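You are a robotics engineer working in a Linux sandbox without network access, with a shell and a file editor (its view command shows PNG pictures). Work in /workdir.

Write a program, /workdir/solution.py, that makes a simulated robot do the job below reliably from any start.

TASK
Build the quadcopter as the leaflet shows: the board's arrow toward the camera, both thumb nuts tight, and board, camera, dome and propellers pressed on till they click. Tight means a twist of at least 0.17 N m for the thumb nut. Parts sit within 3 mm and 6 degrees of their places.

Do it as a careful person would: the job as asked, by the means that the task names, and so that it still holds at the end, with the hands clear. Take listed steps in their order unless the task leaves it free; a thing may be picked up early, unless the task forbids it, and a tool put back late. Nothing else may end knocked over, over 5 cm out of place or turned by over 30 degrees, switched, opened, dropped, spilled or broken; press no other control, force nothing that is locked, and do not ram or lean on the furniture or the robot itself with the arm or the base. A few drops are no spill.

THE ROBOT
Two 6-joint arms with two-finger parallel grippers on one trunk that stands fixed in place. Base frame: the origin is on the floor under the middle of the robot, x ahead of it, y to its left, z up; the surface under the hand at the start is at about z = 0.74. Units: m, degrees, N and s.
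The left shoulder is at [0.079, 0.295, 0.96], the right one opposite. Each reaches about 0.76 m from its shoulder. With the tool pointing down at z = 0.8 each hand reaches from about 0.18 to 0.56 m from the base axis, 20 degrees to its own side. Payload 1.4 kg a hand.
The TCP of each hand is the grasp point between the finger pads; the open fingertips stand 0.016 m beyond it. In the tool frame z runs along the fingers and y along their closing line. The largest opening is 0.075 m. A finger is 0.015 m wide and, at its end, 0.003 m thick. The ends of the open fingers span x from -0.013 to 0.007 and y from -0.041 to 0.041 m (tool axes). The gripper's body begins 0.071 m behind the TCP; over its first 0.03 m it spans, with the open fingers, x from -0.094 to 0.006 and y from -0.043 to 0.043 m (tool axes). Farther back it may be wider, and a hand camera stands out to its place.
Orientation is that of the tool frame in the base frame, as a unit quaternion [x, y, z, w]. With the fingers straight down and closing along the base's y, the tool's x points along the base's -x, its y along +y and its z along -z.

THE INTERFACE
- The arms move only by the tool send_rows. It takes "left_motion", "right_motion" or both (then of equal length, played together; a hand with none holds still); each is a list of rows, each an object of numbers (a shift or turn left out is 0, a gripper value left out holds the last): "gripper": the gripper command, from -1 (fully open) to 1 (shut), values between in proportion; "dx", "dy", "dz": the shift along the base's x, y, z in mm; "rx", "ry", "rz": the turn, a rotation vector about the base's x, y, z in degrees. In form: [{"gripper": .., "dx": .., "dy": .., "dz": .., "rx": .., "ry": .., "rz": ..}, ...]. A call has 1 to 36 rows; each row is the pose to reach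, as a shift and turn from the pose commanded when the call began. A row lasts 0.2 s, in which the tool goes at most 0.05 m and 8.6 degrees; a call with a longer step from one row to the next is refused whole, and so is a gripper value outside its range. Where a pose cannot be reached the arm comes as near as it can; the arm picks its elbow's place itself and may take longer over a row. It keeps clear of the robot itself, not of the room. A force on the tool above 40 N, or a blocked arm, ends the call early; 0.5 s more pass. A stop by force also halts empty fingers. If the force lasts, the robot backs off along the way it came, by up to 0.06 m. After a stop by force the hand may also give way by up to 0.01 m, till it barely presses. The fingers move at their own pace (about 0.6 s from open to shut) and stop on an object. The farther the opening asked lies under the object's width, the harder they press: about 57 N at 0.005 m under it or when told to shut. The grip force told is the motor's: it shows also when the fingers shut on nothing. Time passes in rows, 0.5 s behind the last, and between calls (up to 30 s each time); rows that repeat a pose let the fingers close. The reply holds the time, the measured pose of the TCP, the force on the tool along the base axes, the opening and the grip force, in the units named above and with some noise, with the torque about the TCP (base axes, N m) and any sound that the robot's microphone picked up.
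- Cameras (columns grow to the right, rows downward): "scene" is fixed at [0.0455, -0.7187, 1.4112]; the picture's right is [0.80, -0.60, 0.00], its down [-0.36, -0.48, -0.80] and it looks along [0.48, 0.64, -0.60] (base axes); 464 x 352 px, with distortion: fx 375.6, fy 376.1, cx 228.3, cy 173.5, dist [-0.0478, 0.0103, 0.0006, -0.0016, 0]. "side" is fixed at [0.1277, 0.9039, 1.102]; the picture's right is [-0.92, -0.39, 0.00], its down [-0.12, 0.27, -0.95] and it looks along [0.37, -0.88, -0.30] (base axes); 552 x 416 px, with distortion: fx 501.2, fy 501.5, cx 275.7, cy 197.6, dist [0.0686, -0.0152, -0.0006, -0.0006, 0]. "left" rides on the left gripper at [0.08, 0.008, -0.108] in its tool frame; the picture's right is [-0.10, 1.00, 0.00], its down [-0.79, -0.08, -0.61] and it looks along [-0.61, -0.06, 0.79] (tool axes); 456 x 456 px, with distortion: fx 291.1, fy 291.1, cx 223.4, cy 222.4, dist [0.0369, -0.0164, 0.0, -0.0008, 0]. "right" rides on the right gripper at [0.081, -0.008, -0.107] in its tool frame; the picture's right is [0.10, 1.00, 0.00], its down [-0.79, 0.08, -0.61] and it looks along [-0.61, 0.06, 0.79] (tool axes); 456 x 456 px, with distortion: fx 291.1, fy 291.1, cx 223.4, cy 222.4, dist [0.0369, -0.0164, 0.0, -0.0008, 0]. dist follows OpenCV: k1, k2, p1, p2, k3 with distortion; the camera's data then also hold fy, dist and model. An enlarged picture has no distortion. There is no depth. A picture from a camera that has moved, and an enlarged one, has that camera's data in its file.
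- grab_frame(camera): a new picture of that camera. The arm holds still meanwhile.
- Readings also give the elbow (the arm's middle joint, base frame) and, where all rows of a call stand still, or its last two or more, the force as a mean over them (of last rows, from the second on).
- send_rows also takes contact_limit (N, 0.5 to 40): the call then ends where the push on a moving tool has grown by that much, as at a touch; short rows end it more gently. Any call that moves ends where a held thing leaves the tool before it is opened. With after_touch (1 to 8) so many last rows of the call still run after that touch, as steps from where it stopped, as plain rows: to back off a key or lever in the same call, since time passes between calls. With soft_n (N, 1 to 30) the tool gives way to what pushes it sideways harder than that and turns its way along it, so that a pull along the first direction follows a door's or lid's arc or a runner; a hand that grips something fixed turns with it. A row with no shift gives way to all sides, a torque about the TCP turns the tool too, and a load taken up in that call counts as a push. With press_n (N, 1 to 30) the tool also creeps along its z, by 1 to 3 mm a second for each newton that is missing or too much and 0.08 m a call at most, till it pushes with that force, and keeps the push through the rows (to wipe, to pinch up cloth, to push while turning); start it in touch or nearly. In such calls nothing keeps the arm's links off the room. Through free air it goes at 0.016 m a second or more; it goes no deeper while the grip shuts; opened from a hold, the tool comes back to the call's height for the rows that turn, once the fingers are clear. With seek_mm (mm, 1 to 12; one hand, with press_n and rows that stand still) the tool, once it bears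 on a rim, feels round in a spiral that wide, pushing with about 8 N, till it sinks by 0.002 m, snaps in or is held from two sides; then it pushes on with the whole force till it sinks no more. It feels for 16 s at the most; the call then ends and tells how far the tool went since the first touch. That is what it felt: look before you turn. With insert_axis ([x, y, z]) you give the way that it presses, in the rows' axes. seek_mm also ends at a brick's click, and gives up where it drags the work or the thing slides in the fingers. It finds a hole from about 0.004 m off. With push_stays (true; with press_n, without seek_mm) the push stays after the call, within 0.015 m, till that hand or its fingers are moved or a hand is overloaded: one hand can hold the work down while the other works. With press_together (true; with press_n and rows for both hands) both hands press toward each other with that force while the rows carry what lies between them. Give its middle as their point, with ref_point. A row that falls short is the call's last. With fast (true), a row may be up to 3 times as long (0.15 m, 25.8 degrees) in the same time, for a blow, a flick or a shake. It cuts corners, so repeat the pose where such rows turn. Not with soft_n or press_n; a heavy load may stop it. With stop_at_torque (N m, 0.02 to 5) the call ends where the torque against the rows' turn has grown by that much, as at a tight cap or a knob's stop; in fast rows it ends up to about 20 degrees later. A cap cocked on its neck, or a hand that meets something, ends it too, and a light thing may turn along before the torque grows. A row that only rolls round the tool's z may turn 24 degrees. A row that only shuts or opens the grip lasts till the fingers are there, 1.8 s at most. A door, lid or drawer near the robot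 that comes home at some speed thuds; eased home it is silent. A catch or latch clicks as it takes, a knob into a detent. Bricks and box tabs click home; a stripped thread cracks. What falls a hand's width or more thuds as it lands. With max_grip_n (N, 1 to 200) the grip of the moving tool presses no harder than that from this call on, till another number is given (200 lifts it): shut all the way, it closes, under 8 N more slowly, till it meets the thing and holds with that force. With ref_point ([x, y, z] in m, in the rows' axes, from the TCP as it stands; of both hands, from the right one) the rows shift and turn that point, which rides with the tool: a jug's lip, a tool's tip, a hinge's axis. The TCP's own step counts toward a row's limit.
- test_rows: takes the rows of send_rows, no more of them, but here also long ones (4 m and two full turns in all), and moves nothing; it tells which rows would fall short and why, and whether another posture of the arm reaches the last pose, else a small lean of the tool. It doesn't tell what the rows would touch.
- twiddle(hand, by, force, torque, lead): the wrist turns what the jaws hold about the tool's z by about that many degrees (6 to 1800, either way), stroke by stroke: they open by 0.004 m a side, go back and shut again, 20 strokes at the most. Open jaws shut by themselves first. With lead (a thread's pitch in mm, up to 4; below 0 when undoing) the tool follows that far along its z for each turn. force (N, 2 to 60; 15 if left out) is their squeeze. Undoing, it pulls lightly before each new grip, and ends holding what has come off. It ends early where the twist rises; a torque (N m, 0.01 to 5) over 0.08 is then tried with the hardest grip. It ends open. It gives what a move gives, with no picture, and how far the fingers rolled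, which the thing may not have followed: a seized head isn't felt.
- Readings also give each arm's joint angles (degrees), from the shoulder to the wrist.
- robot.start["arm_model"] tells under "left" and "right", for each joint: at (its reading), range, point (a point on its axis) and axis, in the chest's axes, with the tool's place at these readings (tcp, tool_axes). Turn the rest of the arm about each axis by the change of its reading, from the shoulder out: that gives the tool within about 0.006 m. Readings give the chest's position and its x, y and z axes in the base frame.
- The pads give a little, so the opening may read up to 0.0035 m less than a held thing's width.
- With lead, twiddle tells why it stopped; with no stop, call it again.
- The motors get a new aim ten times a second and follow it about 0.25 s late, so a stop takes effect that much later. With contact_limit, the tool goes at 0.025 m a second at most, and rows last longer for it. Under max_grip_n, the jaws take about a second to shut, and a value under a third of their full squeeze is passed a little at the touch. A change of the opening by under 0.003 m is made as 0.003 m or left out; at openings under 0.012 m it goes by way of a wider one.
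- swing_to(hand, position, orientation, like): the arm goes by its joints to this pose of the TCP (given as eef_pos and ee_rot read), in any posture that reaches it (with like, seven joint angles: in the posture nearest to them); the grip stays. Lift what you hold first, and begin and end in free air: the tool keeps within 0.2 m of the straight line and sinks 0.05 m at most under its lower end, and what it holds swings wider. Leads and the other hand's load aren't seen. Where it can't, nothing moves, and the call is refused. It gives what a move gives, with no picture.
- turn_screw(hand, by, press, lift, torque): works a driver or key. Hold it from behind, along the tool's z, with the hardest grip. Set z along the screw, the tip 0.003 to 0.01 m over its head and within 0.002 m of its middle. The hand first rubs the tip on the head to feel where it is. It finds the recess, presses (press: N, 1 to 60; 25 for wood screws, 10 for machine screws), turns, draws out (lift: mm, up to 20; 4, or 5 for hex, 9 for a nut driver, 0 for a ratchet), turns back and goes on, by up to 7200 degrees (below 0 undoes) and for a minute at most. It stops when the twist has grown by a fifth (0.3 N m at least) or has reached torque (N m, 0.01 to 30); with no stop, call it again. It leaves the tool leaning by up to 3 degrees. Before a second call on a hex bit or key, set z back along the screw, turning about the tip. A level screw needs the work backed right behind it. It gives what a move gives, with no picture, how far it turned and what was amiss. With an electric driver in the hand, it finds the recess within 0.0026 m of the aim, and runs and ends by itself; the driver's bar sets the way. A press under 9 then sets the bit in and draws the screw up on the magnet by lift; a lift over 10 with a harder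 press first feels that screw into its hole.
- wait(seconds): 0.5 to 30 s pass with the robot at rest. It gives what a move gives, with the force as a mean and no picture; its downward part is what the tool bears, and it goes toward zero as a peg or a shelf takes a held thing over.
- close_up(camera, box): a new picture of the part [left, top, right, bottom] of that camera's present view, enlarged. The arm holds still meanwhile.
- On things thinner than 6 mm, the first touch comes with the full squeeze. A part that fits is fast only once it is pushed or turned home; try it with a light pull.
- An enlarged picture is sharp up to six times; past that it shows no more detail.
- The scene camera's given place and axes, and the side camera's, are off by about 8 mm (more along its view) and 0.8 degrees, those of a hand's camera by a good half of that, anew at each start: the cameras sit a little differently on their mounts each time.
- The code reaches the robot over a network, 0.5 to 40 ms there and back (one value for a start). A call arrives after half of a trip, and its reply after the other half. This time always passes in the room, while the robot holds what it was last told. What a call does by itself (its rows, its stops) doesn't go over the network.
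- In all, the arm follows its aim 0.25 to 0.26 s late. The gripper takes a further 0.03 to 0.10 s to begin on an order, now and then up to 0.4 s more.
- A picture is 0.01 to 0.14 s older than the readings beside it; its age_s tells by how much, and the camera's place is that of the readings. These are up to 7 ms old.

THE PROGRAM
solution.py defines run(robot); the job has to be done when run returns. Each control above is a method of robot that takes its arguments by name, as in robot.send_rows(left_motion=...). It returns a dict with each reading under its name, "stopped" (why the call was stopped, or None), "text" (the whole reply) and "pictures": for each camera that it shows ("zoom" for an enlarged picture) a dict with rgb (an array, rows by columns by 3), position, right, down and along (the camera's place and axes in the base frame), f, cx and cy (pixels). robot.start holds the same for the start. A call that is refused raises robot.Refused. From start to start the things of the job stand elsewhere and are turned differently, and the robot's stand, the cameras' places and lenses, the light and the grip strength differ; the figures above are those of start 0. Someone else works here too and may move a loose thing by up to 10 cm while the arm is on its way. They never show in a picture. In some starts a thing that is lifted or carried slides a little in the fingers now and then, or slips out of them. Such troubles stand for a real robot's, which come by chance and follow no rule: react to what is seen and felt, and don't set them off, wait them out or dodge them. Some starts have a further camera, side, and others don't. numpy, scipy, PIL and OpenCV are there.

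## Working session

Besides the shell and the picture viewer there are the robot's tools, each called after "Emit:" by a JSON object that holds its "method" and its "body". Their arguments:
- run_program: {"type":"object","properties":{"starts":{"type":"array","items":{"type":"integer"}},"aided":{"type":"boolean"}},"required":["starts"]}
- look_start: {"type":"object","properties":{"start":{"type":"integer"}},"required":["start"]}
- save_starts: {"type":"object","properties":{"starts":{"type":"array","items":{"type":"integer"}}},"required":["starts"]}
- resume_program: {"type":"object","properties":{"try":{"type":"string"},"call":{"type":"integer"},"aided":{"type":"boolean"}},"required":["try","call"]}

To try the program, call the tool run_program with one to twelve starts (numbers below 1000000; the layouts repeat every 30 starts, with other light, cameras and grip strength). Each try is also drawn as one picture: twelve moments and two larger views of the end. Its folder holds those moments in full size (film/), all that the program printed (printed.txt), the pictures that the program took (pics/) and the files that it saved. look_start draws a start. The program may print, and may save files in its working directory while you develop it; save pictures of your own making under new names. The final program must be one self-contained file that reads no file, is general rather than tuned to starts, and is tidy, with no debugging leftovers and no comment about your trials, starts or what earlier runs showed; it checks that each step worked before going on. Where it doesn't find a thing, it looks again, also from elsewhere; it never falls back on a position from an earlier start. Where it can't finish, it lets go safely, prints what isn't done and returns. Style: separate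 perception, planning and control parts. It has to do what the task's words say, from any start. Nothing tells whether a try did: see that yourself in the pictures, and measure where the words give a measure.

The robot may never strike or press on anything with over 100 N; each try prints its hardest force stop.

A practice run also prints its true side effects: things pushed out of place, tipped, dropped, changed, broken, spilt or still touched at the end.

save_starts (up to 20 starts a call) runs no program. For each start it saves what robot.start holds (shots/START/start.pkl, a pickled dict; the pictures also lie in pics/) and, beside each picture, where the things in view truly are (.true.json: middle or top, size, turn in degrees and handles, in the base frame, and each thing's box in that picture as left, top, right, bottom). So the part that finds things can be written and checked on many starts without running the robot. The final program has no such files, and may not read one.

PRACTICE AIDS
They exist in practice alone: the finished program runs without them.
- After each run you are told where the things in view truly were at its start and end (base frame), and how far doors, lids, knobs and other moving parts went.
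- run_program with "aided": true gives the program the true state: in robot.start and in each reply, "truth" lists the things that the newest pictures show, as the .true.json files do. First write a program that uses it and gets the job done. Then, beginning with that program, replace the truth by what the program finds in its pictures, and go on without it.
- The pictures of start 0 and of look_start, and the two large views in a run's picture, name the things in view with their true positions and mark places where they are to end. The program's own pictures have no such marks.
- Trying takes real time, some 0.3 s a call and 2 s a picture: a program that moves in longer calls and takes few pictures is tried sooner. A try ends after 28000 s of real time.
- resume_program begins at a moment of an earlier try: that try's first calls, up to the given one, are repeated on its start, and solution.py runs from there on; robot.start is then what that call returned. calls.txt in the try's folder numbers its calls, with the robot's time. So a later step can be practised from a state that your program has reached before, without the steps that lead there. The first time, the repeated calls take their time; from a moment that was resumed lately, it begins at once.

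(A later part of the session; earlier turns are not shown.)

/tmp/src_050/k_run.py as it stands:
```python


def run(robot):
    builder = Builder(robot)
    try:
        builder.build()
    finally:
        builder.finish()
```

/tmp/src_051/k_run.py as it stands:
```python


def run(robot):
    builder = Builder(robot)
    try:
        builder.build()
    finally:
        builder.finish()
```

View /workdir/v/a.png

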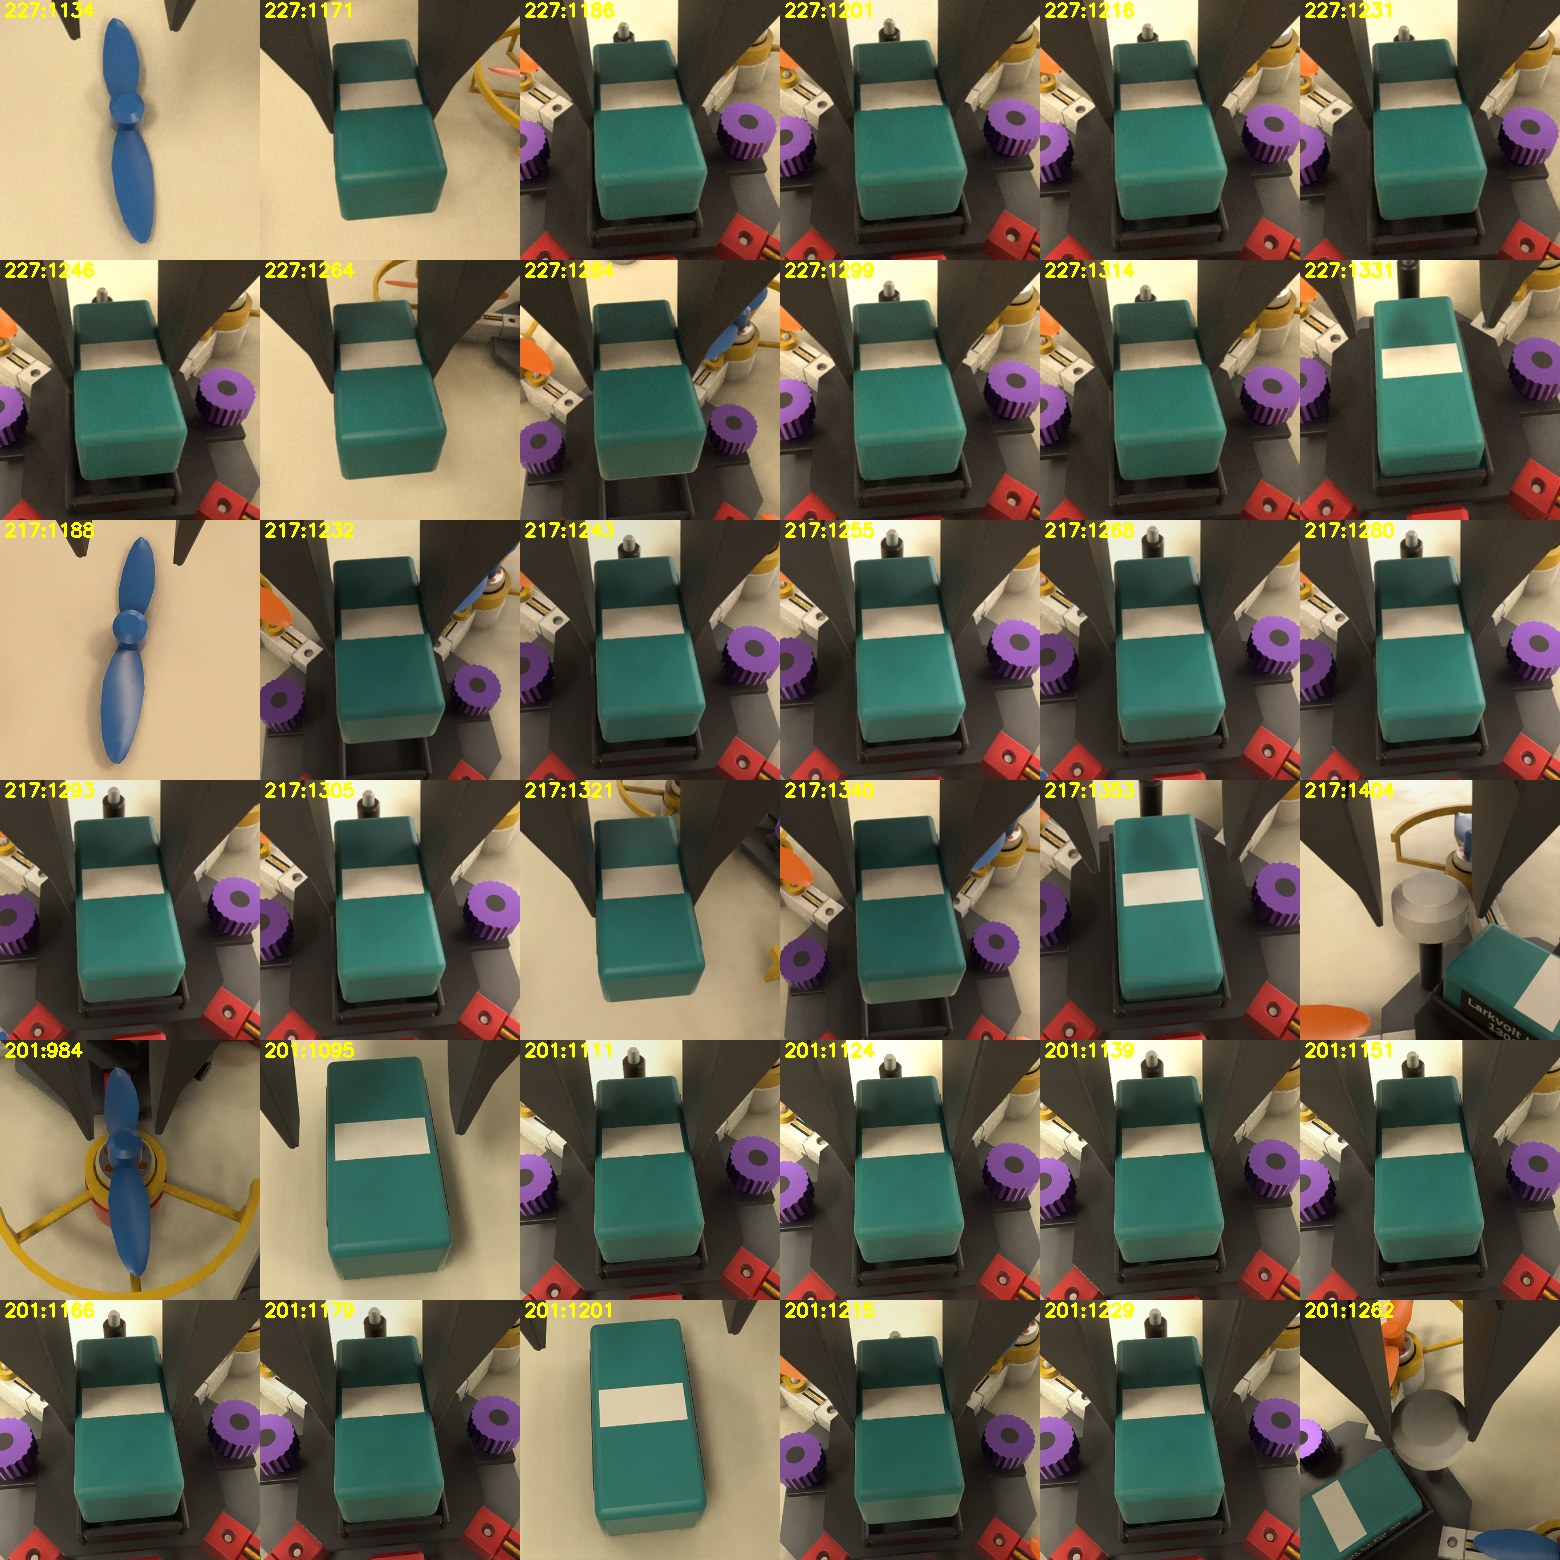

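```bash
cd /workdir; cat > /tmp/b.py <<'E'
import glob,re,numpy as np
np.set_printoptions(precision=1,suppress=True,linewidth=200)
def vec(l,k=0): return np.array([float(x) for x in re.findall(r'\[([^\]]*)\]',l)[k].split()])
for d in sorted(glob.glob('/workdir/runs/04[68]_*')+glob.glob('/workdir/runs/051_*')):
    L=open(d+'/log.txt').read().split('\n'); seen=[vec(l) for l in L if ' SEEN teal' in l]
    mv=[l for l in L if 'MOVE teal' in l and l.endswith('seat')]
    mf=[vec(l) for l in L if 'misfit teal' in l]; mp=[vec(l) for l in L if 'misfit black' in l]
    if not seen: continue
    yaw=float(mv[-1].split()[-2]); s=1 if yaw<0 else -1
    print(d[-12:-9],d[-3:],mv[-1].split()[5][0],len(seen),'fail xy/yaw:',' '.join(f'({s*v[0]:.1f},{s*v[1]:.1f},{v[5]:.1f})' for v in seen[:-1][:7]),'| ok',seen[-1]*[s,s,1,s,s,1],'| misfit',mf[-1][:2]*s if mf else None)
E
python3 /tmp/b.py
```

```text
046 164 r 1 fail xy/yaw:  | ok [-0.3 -0.   0.4 -0.1  0.1 -0. ] | misfit [-0.4 -0.3]
046 165 r 1 fail xy/yaw:  | ok [ 0.1 -0.5  0.3 -0.1 -0.2  0. ] | misfit [-0.2 -0.9]
046 166 l 3 fail xy/yaw: (0.4,1.2,0.1) (0.4,0.8,0.0) | ok [-0.5 -0.   0.4 -0.1  0.6 -0.1] | misfit [-0.5 -0.3]
046 168 l 9 fail xy/yaw: (-1.2,-0.3,0.0) (0.1,1.1,0.0) (-0.2,1.0,0.0) (0.3,1.6,0.0) (0.2,0.7,0.0) (1.1,1.1,0.1) (-0.9,-1.0,-0.1) | ok [ 0.2 -0.1  0.2 -0.1 -0.3 -0.1] | misfit [ 0.2 -0.3]
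046 169 l 2 fail xy/yaw: (-0.8,-1.6,-0.1) | ok [-0.3 -0.6  0.3 -0.1  0.1 -0.1] | misfit [-0.3 -0.8]
046 170 l 17 fail xy/yaw: (-0.7,-0.5,0.1) (0.6,1.0,0.0) (-1.0,-1.1,-0.0) (-0.8,-1.0,-0.1) (0.2,0.2,-0.1) (0.1,-0.2,-0.1) (-0.0,0.3,0.0) | ok [-0.6 -1.   0.5 -0.2  0.2 -0.1] | misfit [-0.5 -1.1]
046 171 l 8 fail xy/yaw: (-1.5,-0.9,-0.1) (-0.8,0.4,-0.0) (-0.0,1.0,0.0) (0.0,1.1,-0.0) (0.8,-1.4,-0.1) (1.6,0.5,0.1) (1.1,1.1,-0.0) | ok [-0.8 -0.4  0.1  0.1  0.1  0.1] | misfit [-0.4 -1. ]
046 174 l 3 fail xy/yaw: (-1.4,0.3,0.3) (-0.7,-0.8,0.1) | ok [-0.4 -0.5  0.2  0.1  0.1  0.1] | misfit [-0.4 -0.9]
046 186 r 1 fail xy/yaw:  | ok [-0.   0.8  0.3 -0.1 -0.2 -0. ] | misfit [-0.6  0.3]
046 233 l 2 fail xy/yaw: (-1.0,-0.9,0.1) | ok [-0.7 -0.8  0.5 -0.3  0.4  0.1] | misfit [-0.5 -0.7]
048 178 r 2 fail xy/yaw: (1.3,0.1,-0.0) | ok [ 0.5  0.3  0.6 -0.1 -0.1 -0.1] | misfit [ 0.1 -0. ]
048 179 l 2 fail xy/yaw: (-0.6,-1.4,-0.1) | ok [-0.2  0.4  0.5 -0.5 -0.3  0.1] | misfit [0.6 0.2]
048 181 r 21 fail xy/yaw: (1.2,-0.3,0.1) (0.5,1.9,-0.0) (0.2,0.7,-0.2) (-2.4,0.9,-0.1) (0.5,-2.7,-0.1) (-0.9,1.8,-0.1) (-1.6,-0.2,-0.0) | ok [ 0.4 -0.9  0.4 -0.1 -0.3 -0.2] | misfit [ 0.3 -1.1]
048 182 r 12 fail xy/yaw: (0.7,-1.2,0.0) (-1.6,2.0,-0.2) (-1.9,2.6,0.1) (0.9,-0.2,0.1) (1.6,-0.5,-0.1) (-0.5,1.9,0.0) (1.1,0.3,0.1) | ok [-0.6 -0.6  0.4 -0.2 -0.2 -0. ] | misfit [-0.4 -0.6]
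048 183 l 2 fail xy/yaw: (0.9,0.1,-0.1) | ok [-0.  -0.2  0.1 -0.1 -0.1  0. ] | misfit [ 0.  -0.5]
048 184 l 3 fail xy/yaw: (-2.3,-2.1,-0.1) (0.9,2.1,-0.0) | ok [-0.2  0.3  0.2  0.  -0.1  0. ] | misfit [-0.4 -0.2]
048 185 l 13 fail xy/yaw: (-2.2,0.2,0.1) (1.8,-0.0,-0.0) (-0.2,1.0,0.0) (-0.1,1.1,0.0) (-0.9,-0.3,-0.3) (1.3,1.1,-0.1) (-0.5,-1.1,-0.2) | ok [ 0.1 -0.7  0.1  0.   0.3 -0. ] | misfit [ 0.  -0.6]
048 188 l 4 fail xy/yaw: (-0.4,1.1,0.1) (1.1,0.3,-0.1) (-0.5,-1.6,-0.1) | ok [-0.7 -1.3  0.9 -0.8  0.2  0.1] | misfit [-0.4 -1. ]
048 189 l 6 fail xy/yaw: (-1.6,0.1,-0.1) (-0.9,0.5,-0.1) (0.8,1.2,-0.1) (0.8,1.5,-0.1) (0.8,0.2,-0.2) | ok [-0.2 -0.5 -0.2  0.1  0.1 -0.1] | misfit [ 0.  -0.8]
048 190 l 12 fail xy/yaw: (-1.4,0.8,-0.1) (-2.7,-1.1,-0.1) (0.2,1.9,-0.0) (1.1,-0.1,0.0) (1.3,-0.5,0.0) (0.6,1.2,-0.0) (0.7,1.3,-0.1) | ok [ 0.1 -0.4  0.3 -0.2  0.2 -0. ] | misfit [ 0.5 -0.9]
048 191 r 3 fail xy/yaw: (1.5,0.1,-0.1) (-1.4,2.6,-0.1) | ok [ 0.8 -0.3  0.3 -0.1 -0.1 -0.2] | misfit [ 0.6 -0.3]
048 192 l 2 fail xy/yaw: (-0.6,-0.3,0.1) | ok [-0.4 -0.4  0.8 -0.2  0.3  0.2] | misfit [-0.5 -0.4]
051 202 r 4 fail xy/yaw: (1.0,-1.5,0.2) (1.7,-0.5,0.1) (-0.8,1.5,0.1) | ok [ 0.7 -0.6  0.3 -0.1 -0.2  0. ] | misfit [ 0.5 -0.9]
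051 206 l 12 fail xy/yaw: (-0.0,-3.1,0.2) (0.7,0.2,-0.1) (-0.9,0.6,-0.1) (0.1,2.1,-0.0) (-2.1,0.2,0.0) (0.3,2.6,0.1) (-2.8,-2.1,0.1) | ok [-0.2  0.3 -0.1  0.  -0.1  0.3] | misfit [ 0.1 -0.3]
051 207 r 10 fail xy/yaw: (-0.2,1.4,0.0) (-0.1,1.3,-0.1) (0.5,0.8,-0.1) (-0.0,1.0,-0.1) (1.2,-1.2,0.1) (0.8,-0.2,-0.0) (-2.2,-0.2,-0.0) | ok [-0.5  0.4  0.5  0.3  0.1 -0. ] | misfit [-0.2 -0.1]
051 208 r 2 fail xy/yaw: (0.6,-1.2,0.2) | ok [ 0.4 -0.4  0.3 -0.1 -0.2  0. ] | misfit [ 0.3 -0.5]
051 209 l 3 fail xy/yaw: (-1.0,-0.8,-0.1) (0.8,1.5,-0.1) | ok [-0.7 -0.7  0.4 -0.2  0.1  0. ] | misfit [-0.3 -0.7]
051 210 l 1 fail xy/yaw:  | ok [ 0.  -0.6  0.8 -0.1  0.2  0. ] | misfit [ 0.1 -0.9]
051 211 r 16 fail xy/yaw: (-0.6,0.9,0.1) (0.7,0.9,-0.1) (-0.0,2.6,-0.1) (1.1,-0.5,-0.1) (1.9,-1.9,-0.1) (-1.3,1.8,-0.0) (0.4,-1.4,-0.1) | ok [ 0.7  0.8  0.4  0.4  0.1 -0.1] | misfit [0.5 0.1]
051 212 r 15 fail xy/yaw: (1.2,-0.5,0.0) (0.2,1.2,-0.1) (0.7,0.7,-0.1) (-1.2,1.2,-0.1) (-0.9,-0.8,-0.1) (-0.6,1.2,-0.1) (-0.7,0.7,-0.2) | ok [ 0.1 -0.4  1.   0.1 -0.2 -0.3] | misfit [-0.1 -0.8]
051 213 l 3 fail xy/yaw: (0.7,-0.5,-0.2) (0.8,0.0,-0.0) | ok [-0.2  0.2  0.2 -0.   0.  -0. ] | misfit [-0.1  0.1]
051 214 l 9 fail xy/yaw: (-1.8,-0.8,0.1) (1.4,0.9,0.1) (0.7,0.3,0.0) (-1.3,-0.5,0.1) (-0.9,-0.7,0.1) (0.8,0.1,-0.1) (-0.4,-1.5,-0.1) | ok [-0.1  0.3  0.3 -0.2  0.1 -0.1] | misfit [0. 0.]
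051 215 l 2 fail xy/yaw: (-0.8,-0.4,-0.1) | ok [-0.5  0.1  0.3  0.1  0.1 -0. ] | misfit [-0.8 -0.2]
051 216 r 3 fail xy/yaw: (0.3,0.0,-0.0) (-1.0,1.4,-0.1) | ok [ 0.1 -0.2 -0.   0.1 -0.  -0.1] | misfit [-0.1 -0.3]
```

```bash
cd /workdir && ls && cmp solution.py /tmp/solution_052.py && echo same && wc -l solution.py src/*.py
```

```text
dev
pics
runs
shots
solution.py
src
start0
v
same
  2509 solution.py
   109 src/a_geom.py
   172 src/b_solid.py
   122 src/c_parts.py
   181 src/d_fit.py
   125 src/e_kin.py
   139 src/f_belief.py
   383 src/g_scene.py
   584 src/h_plan.py
   161 src/i_hand.py
   545 src/j_job.py
     8 src/k_run.py
  5038 total
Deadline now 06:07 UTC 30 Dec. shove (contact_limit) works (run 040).
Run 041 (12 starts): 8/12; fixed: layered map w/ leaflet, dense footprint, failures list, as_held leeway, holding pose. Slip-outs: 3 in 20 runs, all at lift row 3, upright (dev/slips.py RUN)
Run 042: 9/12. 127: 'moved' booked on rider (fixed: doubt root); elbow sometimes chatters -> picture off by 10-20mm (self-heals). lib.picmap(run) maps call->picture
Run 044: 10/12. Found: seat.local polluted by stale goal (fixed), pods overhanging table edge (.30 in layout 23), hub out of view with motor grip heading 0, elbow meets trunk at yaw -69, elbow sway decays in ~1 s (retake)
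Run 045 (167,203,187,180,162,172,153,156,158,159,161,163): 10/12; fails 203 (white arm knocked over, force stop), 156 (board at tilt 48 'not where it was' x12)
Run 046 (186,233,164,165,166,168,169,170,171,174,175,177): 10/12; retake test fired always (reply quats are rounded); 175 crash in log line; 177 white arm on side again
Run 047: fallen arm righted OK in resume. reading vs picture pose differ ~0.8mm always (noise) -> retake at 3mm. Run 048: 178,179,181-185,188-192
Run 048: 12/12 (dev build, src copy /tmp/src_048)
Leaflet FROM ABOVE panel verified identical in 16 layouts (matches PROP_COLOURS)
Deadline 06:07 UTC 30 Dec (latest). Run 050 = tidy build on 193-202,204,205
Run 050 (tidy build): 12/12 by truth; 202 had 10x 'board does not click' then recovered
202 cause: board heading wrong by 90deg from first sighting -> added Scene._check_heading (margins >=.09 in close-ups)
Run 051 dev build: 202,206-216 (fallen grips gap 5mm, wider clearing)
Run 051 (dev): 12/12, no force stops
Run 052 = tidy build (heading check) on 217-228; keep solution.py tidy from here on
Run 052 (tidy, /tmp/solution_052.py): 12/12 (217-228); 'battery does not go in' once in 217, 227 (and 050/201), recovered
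```

```bash
cd /workdir && grep -n "def \|^class " src/j_job.py src/i_*.py src/k_run.py | head -150
```

```text
src/j_job.py:13:class Setback(Exception):
src/j_job.py:17:def alike(a, b, distance):
src/j_job.py:22:def station(hand, index):
src/j_job.py:29:class Handler:
src/j_job.py:32:    def __init__(self, robot):
src/j_job.py:36:    def other(self, hand):
src/j_job.py:40:    def lowest(hand, T):
src/j_job.py:45:    def above(self, hand, T, height=CARRY):
src/j_job.py:49:    def go(hand, goal, **options):
src/j_job.py:53:    def go_exactly(self, hand, goal):
src/j_job.py:66:    def rise(self, hand):
src/j_job.py:70:    def travel(self, hand, goal, opening=None):
src/j_job.py:77:    def rest(self, hand):
src/j_job.py:81:    def look_from(self, hand, T):
src/j_job.py:86:    def survey(self):
src/j_job.py:102:    def viewpoints(self, spot):
src/j_job.py:109:    def search(self, part):
src/j_job.py:111:        def missing():
src/j_job.py:128:    def approach(self, move, opening):
src/j_job.py:146:    def rake(self, move):
src/j_job.py:160:    def grip(self, move):
src/j_job.py:171:    def take(self, move):
src/j_job.py:181:    def check_held(self, hand, target=None):
src/j_job.py:188:    def let_go(self, hand, parent=None):
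src/j_job.py:195:    def bring(self, move, goal):
src/j_job.py:206:    def set_down(self, move):
src/j_job.py:237:def on_nut(nut, heading):
src/j_job.py:242:class Builder(Handler):
src/j_job.py:245:    def __init__(self, robot):
src/j_job.py:252:    def mount(self, move):
src/j_job.py:272:    def fit_in(self, hand, seat):
src/j_job.py:288:    def lower(self, hand, seat, height, step=0.02, free=True, aside=(0, 0)):
src/j_job.py:293:    def insert(self, hand, seat):
src/j_job.py:323:    def press_home(self, hand, seat, hardest=True):
src/j_job.py:341:    def push_home(self, seat):
src/j_job.py:363:    def unseat(self, seat, off):
src/j_job.py:371:    def hold_down(self, hand):
src/j_job.py:384:    def verify(self, hand, seat):
src/j_job.py:397:    def tighten(self, seat):
src/j_job.py:429:    def stroke(self, hand, nut, first, last, height):
src/j_job.py:431:        def swing(start, end, free):
src/j_job.py:456:    def carry_out(self, move):
src/j_job.py:467:    def left_to_do(self):
src/j_job.py:470:    def advance(self):
src/j_job.py:492:    def recover(self):
src/j_job.py:506:    def put_away(self, hand):
src/j_job.py:518:    def build(self):
src/j_job.py:535:    def finish(self):
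src/i_hand.py:5:def camera_pose(picture):
src/i_hand.py:10:class Hand:
src/i_hand.py:13:    def __init__(self, robot, name):
src/i_hand.py:25:    def _note(self, reply):
src/i_hand.py:32:    def angles(self):
src/i_hand.py:36:    def T(self):
src/i_hand.py:40:    def gripping(self):
src/i_hand.py:44:    def holding(self):
src/i_hand.py:48:    def picture(self, box=None):
src/i_hand.py:63:    def _rows(self, commands, step):
src/i_hand.py:73:    def _send(self, commands, opening=None, **options):
src/i_hand.py:89:    def get_in_step(self):
src/i_hand.py:99:    def follow(self, poses, step=0.045, opening=None, free=True, **options):
src/i_hand.py:123:    def line(self, goal, step=0.03, **options):
src/i_hand.py:131:    def sweep(self, goal):
src/i_hand.py:139:    def set_opening(self, opening):
src/i_hand.py:144:    def press(self, force):
src/i_hand.py:149:    def ease(self):
src/i_hand.py:153:    def shove(self, force):
src/i_hand.py:159:    def torque(self):
src/k_run.py:3:def run(robot):
```

```bash
cd /workdir && cat src/j_job.py
```

```text
# ======================================================================================
# Control: moving over the table, searching, and moving parts about
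# ======================================================================================

# Where a hand looks from (x, y to its own side, z, heading to its own side, tilt); the first is where it rests.
STATIONS = [(0.27, 0.42, 0.97, 15, 0), (0.28, 0.12, 0.97, -15, 0), (0.46, 0.16, 0.94, -15, 8),
            (0.47, 0.4, 0.94, 10, 8), (0.33, 0.2, 0.93, -95, 0), (0.56, 0.28, 0.93, 0, 22), (0.55, 0.1, 0.93, -20, 25),
            (0.4, 0.3, 0.95, 0, 0)]
# The height over the table above which nothing of the kit stands.
CARRY = 0.085


class Setback(Exception):
    """A step went wrong; it may be tried again."""


def alike(a, b, distance):
    """Whether two poses lie within a distance of each other, and less than an eighth of a turn apart."""
    return length((a - b)[:3, 3]) < distance and length(turn_of(a[:3, :3].T @ b[:3, :3])) < 45 * DEG


def station(hand, index):
    """The pose of a station, drawn in as far as the arm's reach asks."""
    x, y, z, heading, tilt = STATIONS[index]
    poses = [aimed((x - back, y * hand.side, z), heading * hand.side, tilt) for back in np.arange(0, 0.08, 0.01)]
    return next((T for T in poses if hand.gauge.margin(T) > 8), max(poses, key=hand.gauge.margin))


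class Handler:
    """Brings the hands to places, looks for parts, picks them up and sets them down."""

    def __init__(self, robot):
        self.hands = [Hand(robot, name) for name in HANDS]
        self.scene, self.planner = Scene(self.hands), None

    def other(self, hand):
        return self.hands[1] if hand is self.hands[0] else self.hands[0]

    @staticmethod
    def lowest(hand, T):
        """The height over the table of the lowest point of the gripper or of what it holds, with the tool at T."""
        load = [] if hand.held is None else [apply(hand.held.local, hand.held.model.corners)]
        return apply(T, np.vstack([GRIPPER_POINTS + GRIPPER_SLIDES * hand.opening, *load]))[:, 2].min() - TABLE

    def above(self, hand, T, height=CARRY):
        return raised(T, max(0.0, height - self.lowest(hand, T)))

    @staticmethod
    def go(hand, goal, **options):
        if not hand.line(goal, **options):
            raise Setback(f'the {hand.name} hand was stopped')

    def go_exactly(self, hand, goal):
        """Goes slowly to a pose, and makes up for what the hand then falls short of it or overshoots."""
        aim = goal
        for attempt in range(5):
            self.go(hand, aim, step=0.012, free=attempt == 0)
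            miss = goal[:3, 3] - hand.T[:3, 3]
            log('take error', twist_of(inv(goal) @ hand.T) / U)
            if length(miss) < 2.3 * MM:
                return
            aim = pose(None, np.clip(0.6 * miss, -3 * MM, 3 * MM)) @ aim
        if length(miss) > 5 * MM:
            raise Setback(f'something is in the way of the {hand.name} hand')

    def rise(self, hand):
        if self.lowest(hand, hand.T) < CARRY - 0.01:
            self.go(hand, self.above(hand, hand.T), free=False)

    def travel(self, hand, goal, opening=None):
        """Rises, if need be, and goes over everything to a pose."""
        self.rise(hand)
        hand.get_in_step()
        if not hand.follow([self.above(hand, T) for T in hand.sweep(self.above(hand, goal))], opening=opening):
            raise Setback(f'the {hand.name} hand was stopped on its way')

    def rest(self, hand):
        if length(hand.T[:2, 3] - station(hand, 0)[:2, 3]) > 0.03:
            self.travel(hand, station(hand, 0), None if hand.held else WIDE)

    def look_from(self, hand, T):
        self.rest(self.other(hand))
        self.travel(hand, T, WIDE)
        self.scene.look(hand)

    def survey(self):
        """Calibrates both cameras and looks over the table."""
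        for hand in self.hands:
            self.rest(self.other(hand))
            for index in (2, 7, 3):
                self.travel(hand, station(hand, index), WIDE)
                if self.scene.calibrate(hand):
                    break
            for index in (2, 6, 1, 4, 0, 3, 5):
                self.look_from(hand, station(hand, index))
        for part in self.scene.parts:
            if part.state == 'unseen':
                self.search(part)
        self.scene.map_table()
        self.planner = Planner(self.scene)

    def viewpoints(self, spot):
        """Hands and their poses that show a spot from various sides."""
        for swing, hand in itertools.product((0, 50, -50), sorted(self.hands, key=lambda h: -h.side * spot[1])):
            heading = math.degrees(math.atan2(*(spot - hand.linkage.foot)[1::-1])) + swing
            poses = (aimed(spot, heading, tilt) @ place(0.022, 0, -0.175) for tilt in range(0, 50, 10))
            yield from itertools.islice(((hand, T) for T in poses if hand.gauge.margin(T) > 6), 1)

    def search(self, part):
        """Looks for a missing part where it seemed to show, where it was last, and then everywhere."""
        def missing():
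            return len(self.scene.those('unseen', part.kind, part.colour))

        before, visited = missing(), []
        views = [] if part.local is None else list(itertools.islice(self.viewpoints(part.middle), 3))
        views += [(hand, station(hand, index)) for hand in self.hands for index in (2, 6, 5, 3, 7, 1, 4, 0)]
        while views and missing() >= before:
            spot = self.scene.hint(part, visited)
            if spot is not None and len(visited) < 6:
                visited.append(spot)
                views[:0] = itertools.islice(self.viewpoints(spot), 2)
            hand, T = views.pop(0)
            self.look_from(hand, T)
            if missing() >= before and part.state == 'unseen' and part.local is not None:
                self.scene.find_askew(hand, part)
        part.sought = missing() >= before

    def approach(self, move, opening):
        """Comes down to a part, looking again on the way."""
        hand, part, planned = move.hand, move.part, move.part.T
        self.rest(self.other(hand))
        self.travel(hand, planned @ move.tool, opening)
        self.scene.look(hand)
        if part.root.state != 'unseen':
            self.scene.inspect(hand, part)
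        if part.root.state == 'unseen':
            raise Setback(f'the {part} is not where it was')
        if not alike(part.T, planned, 0.012) or not self.planner.can_take(move):
            raise Setback(f'the {part} does not lie as planned')
        top = apply(part.T, part.model.corners)[:, 2].max() - TABLE
        self.go(hand, self.above(hand, part.T @ move.tool, top + 0.008))
        if not self.scene.inspect(hand, part) or not alike(part.T, planned, 0.03):
            raise Setback(f'the {part} is not where it was')
        self.go_exactly(hand, part.T @ move.tool)

    def rake(self, move):
        """Draws a part nearer with the shut fingertips, and looks whether it came along."""
        hand, part = move.hand, move.part
        self.approach(move, 0)
        before, start = part.T, raised(part.T @ move.tool, -3 * MM)
        part.state, part.local = 'unseen', move.goal
        self.go(hand, start, free=False)
        self.go(hand, pose(None, move.stroke) @ start, step=0.005, free=False)
        self.go(hand, pose(None, -0.005 * unit(move.stroke)) @ raised(hand.T, 0.012), free=False)
        self.search(part)
        log('RAKED', part, part.state, before[:2, 3] * 100, yaw_of(before), part.T[:2, 3] * 100, yaw_of(part.T), move.goal[:2, 3] * 100, yaw_of(move.goal))
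        if length(part.T[:3, 3] - before[:3, 3]) < 8 * MM:
            raise Setback(f'the {part} did not come along')

    def grip(self, move):
        """Shuts the fingers on a part, and checks by their opening that they have it."""
        hand, part = move.hand, move.part
        self.approach(move, move.width + 2 * TAKE_GAP)
        hand.set_opening(0)
        log('gripped', part, hand.opening / MM, move.width / MM)
        if not -0.005 < hand.opening - move.width < 0.003:
            hand.set_opening(move.width + 2 * TAKE_GAP)
            self.scene.belief.doubt(part.root, 5, 5)
            raise Setback(f'the fingers missed the {part}')

    def take(self, move):
        hand, part = move.hand, move.part
        self.grip(move)
        local = inv(hand.T) @ part.T
        local[1, 3] -= (local @ move.tool)[1, 3]
        part.state, part.parent, part.local = 'held', hand, local
        hand.held, hand.taken, hand.width, hand.balks = part, local, hand.opening, 0
        self.go(hand, self.above(hand, hand.T))
        self.check_held(hand)

    def check_held(self, hand, target=None):
        """Sees how the part lies in the fingers, and where the target is."""
        if not hand.holding or not self.scene.inspect_held(hand):
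            raise Setback(f'the {hand.held} is not held as it should be')
        if target is not None and not self.scene.inspect_target(hand, target):
            raise Setback(f'the {target} is not where it was')

    def let_go(self, hand, parent=None):
        part, T = hand.held, hand.held.T
        hand.set_opening(hand.opening + 2 * LEAVE_GAP + 2 * MM)
        hand.held, part.parent, part.state = None, parent, 'mounted' if parent else 'loose'
        part.local = place(*T[:2, 3], TABLE, yaw_of(T)) if parent is None else inv(parent.T) @ T
        self.scene.belief.forget(part, 2, 3)

    def bring(self, move, goal):
        """Carries the held part over a goal, and checks that there still is room."""
        hand = move.hand
        self.rest(self.other(hand))
        self.planner.can_leave(move, goal())
        self.travel(hand, goal() @ move.tool)
        self.scene.look(hand)
        self.check_held(hand)
        if self.scene.hub.state == 'unseen' or not self.planner.can_leave(move, goal()):
            raise Setback(f'there is no room for the {move.part}')

    def set_down(self, move):
        hand = move.hand
        self.bring(move, lambda: move.goal)
        T = move.goal @ move.tool
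        self.go(hand, raised(T, 0.01 - self.lowest(hand, T)))
        self.check_held(hand)
        self.go(hand, raised(T, -0.001 - self.lowest(hand, T)), step=0.005, free=False)
        log('DOWN', self.lowest(hand, hand.T) / MM)
        if self.lowest(hand, hand.T) > 6 * MM:
            raise Setback(f'something lies under the {move.part}')
        self.let_go(hand)
        if tilt_of(move.goal) > 20:
            move.part.state, move.part.local = 'unseen', move.goal
        if abs(hand.T[2, 1]) > 0.5:
            # One finger is under the part, and has to be drawn out first.
            self.go(hand, hand.T @ place(z=-0.03), free=False)
        self.rise(hand)
        self.scene.look(hand)


# ======================================================================================
# Control: building
# ======================================================================================

# The twist beyond that of the running nut at which it counts as tight (N m); the margin is for the reading's noise.
TIGHT = 0.25
# The pushes that are tried in turn until a part clicks (N).
PUSHES, SHOVE = (15, 23, 30), 33
MOST_STEPS, MOST_SETBACKS = 160, 30


def on_nut(nut, heading):
    """The tool pose for turning a nut on its stud."""
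    return aimed(nut.T[:3, 3] + (0, 0, 21.5 * MM), heading) @ place(2 * MM)


class Builder(Handler):
    """Fills the leaflet's seats in their order."""

    def __init__(self, robot):
        super().__init__(robot)
        self.steps = leaflet(self.scene.hub)
        self.running = {hand: [0.08] for hand in self.hands}
        # What may end a step early: one of its checks, a refused call, or a computation with too little to go on.
        self.troubles = (Setback, robot.Refused, ValueError, cv2.error)

    def mount(self, move):
        """Puts the held part into its seat, clicks it home if it is of that kind, and checks it there."""
        hand, part, seat = move.hand, move.part, move.seat
        seat.turn_like(move.goal)
        self.bring(move, lambda: seat.T)
        hand.clicked = False
        try:
            self.fit_in(hand, seat)
        except self.troubles:
            # A part that has clicked, or has slipped out over its seat, is looked for there.
            if hand.holding and not hand.clicked:
                raise
        self.let_go(hand, seat.parent)
        seat.part, seat.done = part, hand.clicked if part.kind in CLICKING else part.kind != 'nut'
        part.local = raised(seat.local, 0 if seat.done else seat.rest)
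        self.scene.belief.forget(part, 0.7, 1.5)
        self.scene.belief.doubt(self.scene.hub, 1, 1)
        self.go(hand, raised(hand.T, 0.035), free=False)
        self.verify(hand, seat)

    def fit_in(self, hand, seat):
        """Sets the held part into its fit; if it is to click there and does not, it is lifted and set in anew."""
        for again in (False, True):
            if again:
                self.travel(hand, seat.T @ inv(hand.held.local))
                self.scene.belief.doubt(self.scene.hub, 1.5, 1)
            self.check_held(hand, seat.parent)
            self.lower(hand, seat, seat.entry + 0.02)
            self.scene.look(hand)
            self.check_held(hand, seat.parent)
            self.insert(hand, seat)
            if seat.kind not in CLICKING or self.press_home(hand, seat, again):
                return
        hand.balks += 2
        raise Setback(f'the {hand.held} does not click')

    def lower(self, hand, seat, height, step=0.02, free=True, aside=(0, 0)):
        """Brings the held part to a height over its seat, and a little aside; gives the height that it reached."""
        self.go(hand, pose(None, (*aside, height)) @ seat.T @ inv(hand.held.local), step=step, free=free)
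        return hand.held.T[2, 3] - seat.T[2, 3]

    def insert(self, hand, seat):
        """Lets the held part down into its fit with light touches.

        Whenever it meets a rim it tries anew, allowing for how far it has landed off so far, and in a widening spiral.
        """
        part, height, inside, misses = hand.held, seat.entry, seat.rest + 1.6 * MM, []
        for attempt in range(16):
            radius, angle = (0.4 + 0.11 * attempt) * MM * (attempt > 2), 2.4 * attempt
            aside = radius * np.array([math.cos(angle), math.sin(angle)]) - np.sum(misses, axis=0) / (attempt + 0.7)
            height = self.lower(hand, seat, height + 4 * MM, 0.01, attempt == 0, aside)
            self.check_held(hand, seat.parent)
            log('HOVER', part, twist_of(inv(seat.T) @ part.T) / U, aside / MM)
            while height > inside:
                aim = max(height - 10 * MM, seat.rest - 2.5 * MM)
                height = self.lower(hand, seat, aim, 0.004, False, aside * (height > seat.entry - 2 * MM))
                log('TAP', aim / MM, twist_of(inv(seat.T) @ part.T) / U)
                if height > aim + 3 * MM:
                    break
            self.scene.belief.doubt(self.scene.hub, 0.5, 0.5)
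            self.check_held(hand, seat.parent)
            *miss, height = part.T[:3, 3] - seat.T[:3, 3]
            log('SEEN', part, twist_of(inv(seat.T) @ part.T) / U)
            straight = length(miss) < 2.5 * MM and tilt_of(inv(seat.T) @ part.T) < 4
            if straight and height <= inside + (seat.entry - inside) / 6:
                return
            misses.append(np.clip(miss - aside, -4 * MM, 4 * MM))
            self.lower(hand, seat, height + 12 * MM, free=False)
        hand.balks += 2
        raise Setback(f'the {part} does not go in')

    def press_home(self, hand, seat, hardest=True):
        """Pushes ever harder; true once it has clicked. The hub is held down for the camera, which overhangs."""
        holder = self.other(hand) if seat.kind == 'camera' else None
        if holder:
            self.hold_down(holder)
        for force in PUSHES:
            if not hand.clicked:
                hand.press(force)
                log('PRESS', force, hand.clicked, hand.reply[hand.name + '_force'], twist_of(inv(seat.T) @ hand.held.T) / U if hand.held else '')
        hand.ease()
        if hardest and not hand.clicked:
            hand.shove(SHOVE)
            log('SHOVE', hand.clicked, twist_of(inv(seat.T) @ hand.held.T) / U if hand.held else '')
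        if holder:
            holder.ease()
            self.go(holder, raised(holder.T @ place(z=-0.09), 0.02), free=False)
        return hand.clicked

    def push_home(self, seat):
        """Pushes on a part that lies in its seat without having clicked, this time with the shut fingertips."""
        part, move = seat.part, self.planner.pushing(seat.part)
        if move is None:
            raise Setback(f'the {part} cannot be pushed')
        hand = move.hand
        self.rest(self.other(hand))
        self.travel(hand, part.T @ move.tool, 0)
        for height in (0.02, 0.003):
            self.scene.look(hand)
            if part.root.state == 'unseen' or not self.scene.inspect(hand, part.root):
                raise Setback(f'the {part} is not where it was')
            self.go(hand, raised(part.T @ move.tool, height), step=0.012)
        hand.clicked = False
        seat.done = self.press_home(hand, seat)
        self.go(hand, raised(hand.T, 0.035), free=False)
        hand.set_opening(WIDE)
        if not seat.done:
            self.scene.look(hand)
            self.unseat(seat, self.scene.misfit(hand, part, seat.local))
        part.local = seat.local

    def unseat(self, seat, off):
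        """Gives up a part that lies off its seat by a twist, or is not seen there, so that it is fetched anew."""
        part = seat.part
        part.local = seat.T if off is None else seat.T @ twist(off)
        part.state, part.parent, seat.part, seat.done = 'unseen' if off is None else 'loose', None, None, False
        self.scene.belief.forget(part, 3, 3)
        raise Setback(f'the {part} is not home in its seat')

    def hold_down(self, hand):
        """Presses the shut fingertips on the hub, across from the camera's socket."""
        hub, local = self.scene.hub, holding_down(hand)
        self.travel(hand, raised(hub.T @ local @ place(z=-0.09), 0.02), 0)
        self.scene.look(hand)
        self.go(hand, raised(hub.T @ local @ place(z=-0.015), 0.015))
        self.scene.look(hand)
        self.go(hand, raised(hub.T @ local, 0.003), step=0.01)
        if length((hand.T - hub.T @ local)[:3, 3]) > 0.012:
            raise Setback('the hub cannot be held down')
        hand.press(4)
        log('HOLD', twist_of(inv(hub.T @ local) @ hand.T) / U)

    def verify(self, hand, seat):
        """Looks whether a part is in its seat; if it is not, it counts as loose or as missing again."""
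        part, hub, views = seat.part, self.scene.hub, self.viewpoints(seat.T[:3, 3])
        self.scene.look(hand)
        off = self.scene.misfit(hand, part, seat.local)
        for hand, T in itertools.islice(views, 2):
            if off is None or not seat.is_filled(off):
                self.scene.belief.doubt(hub, 3, 3)
                self.look_from(hand, T)
                off = self.scene.misfit(hand, part, seat.local)
        if hub.state != 'unseen' and (off is None or not (seat.is_filled(off) or seat.kind in CLICKING and seat.done)):
            self.unseat(seat, off)

    def tighten(self, seat):
        """Runs a nut down its stud, stroke by stroke, while the other hand holds the frame by a far motor."""
        nut, hub = seat.part, self.scene.hub
        hand = self.hands[0] if seat.T[1, 3] > hub.T[1, 3] else self.hands[1]
        hold = self.planner.steadying(self.other(hand), nut.T[:3, 3])
        if hold is None or hand.gauge.margin(on_nut(nut, 0)) < 4:
            raise Setback('the frame cannot be held while the nut is turned')
        log('HOLDER', hold.cost, hold.part.T[:2, 3], 180 - tilt_of(hold.tool), yaw_of(hold.part.T @ hold.tool @ pose(DOWN)))
        self.grip(hold)
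        headings = [heading for heading in range(180, -181, -5) if hand.gauge.margin(on_nut(nut, heading)) > 3]
        self.travel(hand, on_nut(nut, headings[0]), NUT_OPENING)
        self.scene.belief.doubt(hub, 1.5, 1)
        self.scene.look(hand)
        self.go_exactly(hand, raised(on_nut(nut, headings[0]), 0.025))
        for _ in range(18):
            self.scene.belief.doubt(hub, 1, 0.7)
            self.scene.look(hand)
            off = self.scene.misfit(hand, nut, seat.local)
            if off is None or not seat.is_filled(off):
                break
            nut.local = raised(seat.local, max(off[2], 0))
            if self.stroke(hand, nut, headings[0], headings[-1], off[2]):
                seat.done = bool(off[2] < 2 * MM)
                break
        self.go(hand, raised(hand.T, 0.035), free=False)
        hold.hand.set_opening(hold.width + 2 * TAKE_GAP)
        self.rise(hold.hand)
        self.scene.belief.doubt(hub, 3, 2)
        self.verify(hand, seat)
        if not seat.done:
            raise Setback('the nut is not tight')

    def stroke(self, hand, nut, first, last, height):
        """Turns a nut that is at a height over its seat from one heading toward another; true once it is tight."""
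        def swing(start, end, free):
            headings = np.linspace(start, end, math.ceil(abs(end - start) / 8) + 1)[1:]
            if not hand.follow([on_nut(nut, heading) for heading in headings], free=free):
                raise Setback('the hand was stopped on the nut')

        if length(hand.T[:3, 3] - on_nut(nut, first)[:3, 3]) > 2 * MM:
            self.go_exactly(hand, on_nut(nut, first))
        hand.set_opening(0)
        heading, running, excess = first, np.median(self.running[hand]), [0, 0, 0]
        while heading > last and np.mean(excess[-3:]) < TIGHT:
            step = 110 if height > 2.5 * MM else 8 if max(excess[-2:]) > 0.1 or heading == first else 24
            swing(heading, max(heading - step, last), False)
            heading = max(heading - step, last)
            if hand.opening < 0.02:
                raise Setback('the nut slipped out of the fingers')
            excess.append(hand.torque - running)
            if height > 1.5 * MM:
                self.running[hand].append(hand.torque)
            log('TURN', heading, running, excess[-1], hand.opening / MM, twist_of(inv(on_nut(nut, heading)) @ hand.T) / U)
        hand.set_opening(NUT_OPENING)
        if np.mean(excess[-3:]) >= TIGHT:
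            return True
        swing(heading, first, True)
        return False

    def carry_out(self, move):
        """Makes a move; it stays among the planner's failures unless it comes to its end."""
        self.planner.failures.append(move)
        if move.stroke is not None:
            self.rake(move)
        else:
            if not move.hand.held:
                self.take(move)
            self.mount(move) if move.seat else self.set_down(move)
        self.planner.failures.pop()

    def left_to_do(self):
        return [[seat for seat in step if not seat.done] for step in self.steps if not all(s.done for s in step)]

    def advance(self):
        """Does the next thing that the job needs."""
        scene, planner, seats = self.scene, self.planner, self.left_to_do()[0]
        carrier = next((hand for hand in self.hands if hand.held), None)
        wanted = [part for part in scene.those('unseen') if not part.sought or part is scene.hub
                  or any(str(seat) == str(part) and not scene.those('loose', seat.kind, seat.colour) for seat in seats)]
        placed = next((seat for seat in seats if seat.part), None)
        if wanted and not carrier:
            self.search(wanted[0])
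            if wanted[0].sought:
                raise Setback(f'the {wanted[0]} is not to be found')
        elif placed and not carrier:
            self.tighten(placed) if placed.kind == 'nut' else self.push_home(placed)
        else:
            move = planner.onward(carrier, seats) if carrier else planner.next_move(seats)
            if move is None:
                for part in scene.those('loose', seats[0].kind):
                    part.state = 'unseen'
                raise Setback(f'no way is found to go on with the {seats[0]}')
            log('MOVE', move.part, move.hand.name, move.cost, 'tilt', 180 - tilt_of(move.tool), move.part.T[:2, 3] * 100, move.goal[:2, 3] * 100, yaw_of(move.goal), 'seat' if move.seat else 'aside')
            self.carry_out(move)

    def recover(self):
        """Frees both hands from what they press on or hold still, and notes whether a part was lost."""
        for hand in self.hands:
            hand.ease()
            if hand.held and not hand.holding:
                part, hand.held = hand.held, None
                part.local, part.parent, part.state = place(*part.T[:2, 3], TABLE), None, 'unseen'
            elif hand.gripping and not hand.held:
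                hand.set_opening(hand.opening + 2 * LEAVE_GAP)
        for hand in self.hands:
            if self.lowest(hand, hand.T) < CARRY - 0.01:
                hand.line(self.above(hand, hand.T), free=False)
        self.scene.belief.doubt(self.scene.hub, 3, 3)

    def put_away(self, hand):
        """Lays down what a hand still holds, on a free place or else gently on what is below it."""
        try:
            move = self.planner.aside(hand.held)
            if move:
                self.set_down(move)
        except Setback:
            self.recover()
        if hand.held:
            hand.line(raised(hand.T, -self.lowest(hand, hand.T) - 0.003), free=False, contact_limit=8)
            self.let_go(hand)

    def build(self):
        """Goes on, and recovers from setbacks, until the job is done or there have been too many of them."""
        setbacks, shaken = 0, False
        for _ in range(MOST_STEPS):
            if not self.left_to_do() or setbacks >= MOST_SETBACKS:
                return
            try:
                if shaken:
                    shaken = False
                    self.recover()
                self.advance() if self.planner else self.survey()
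            except self.troubles as trouble:
                print(f'Setback: {trouble}.')
                log('SETBACK', trouble)
                setbacks, shaken = setbacks + 1, True
            checkpoint(self, shaken)

    def finish(self):
        """Lets go of everything, takes the hands clear, and tells what is not done."""
        with contextlib.suppress(*self.troubles):
            self.recover()
        for hand in self.hands:
            with contextlib.suppress(*self.troubles):
                if hand.held:
                    self.put_away(hand)
                self.rest(hand)
        for seat in sum(self.left_to_do(), []):
            print(f'Not done: the {seat}.')
```

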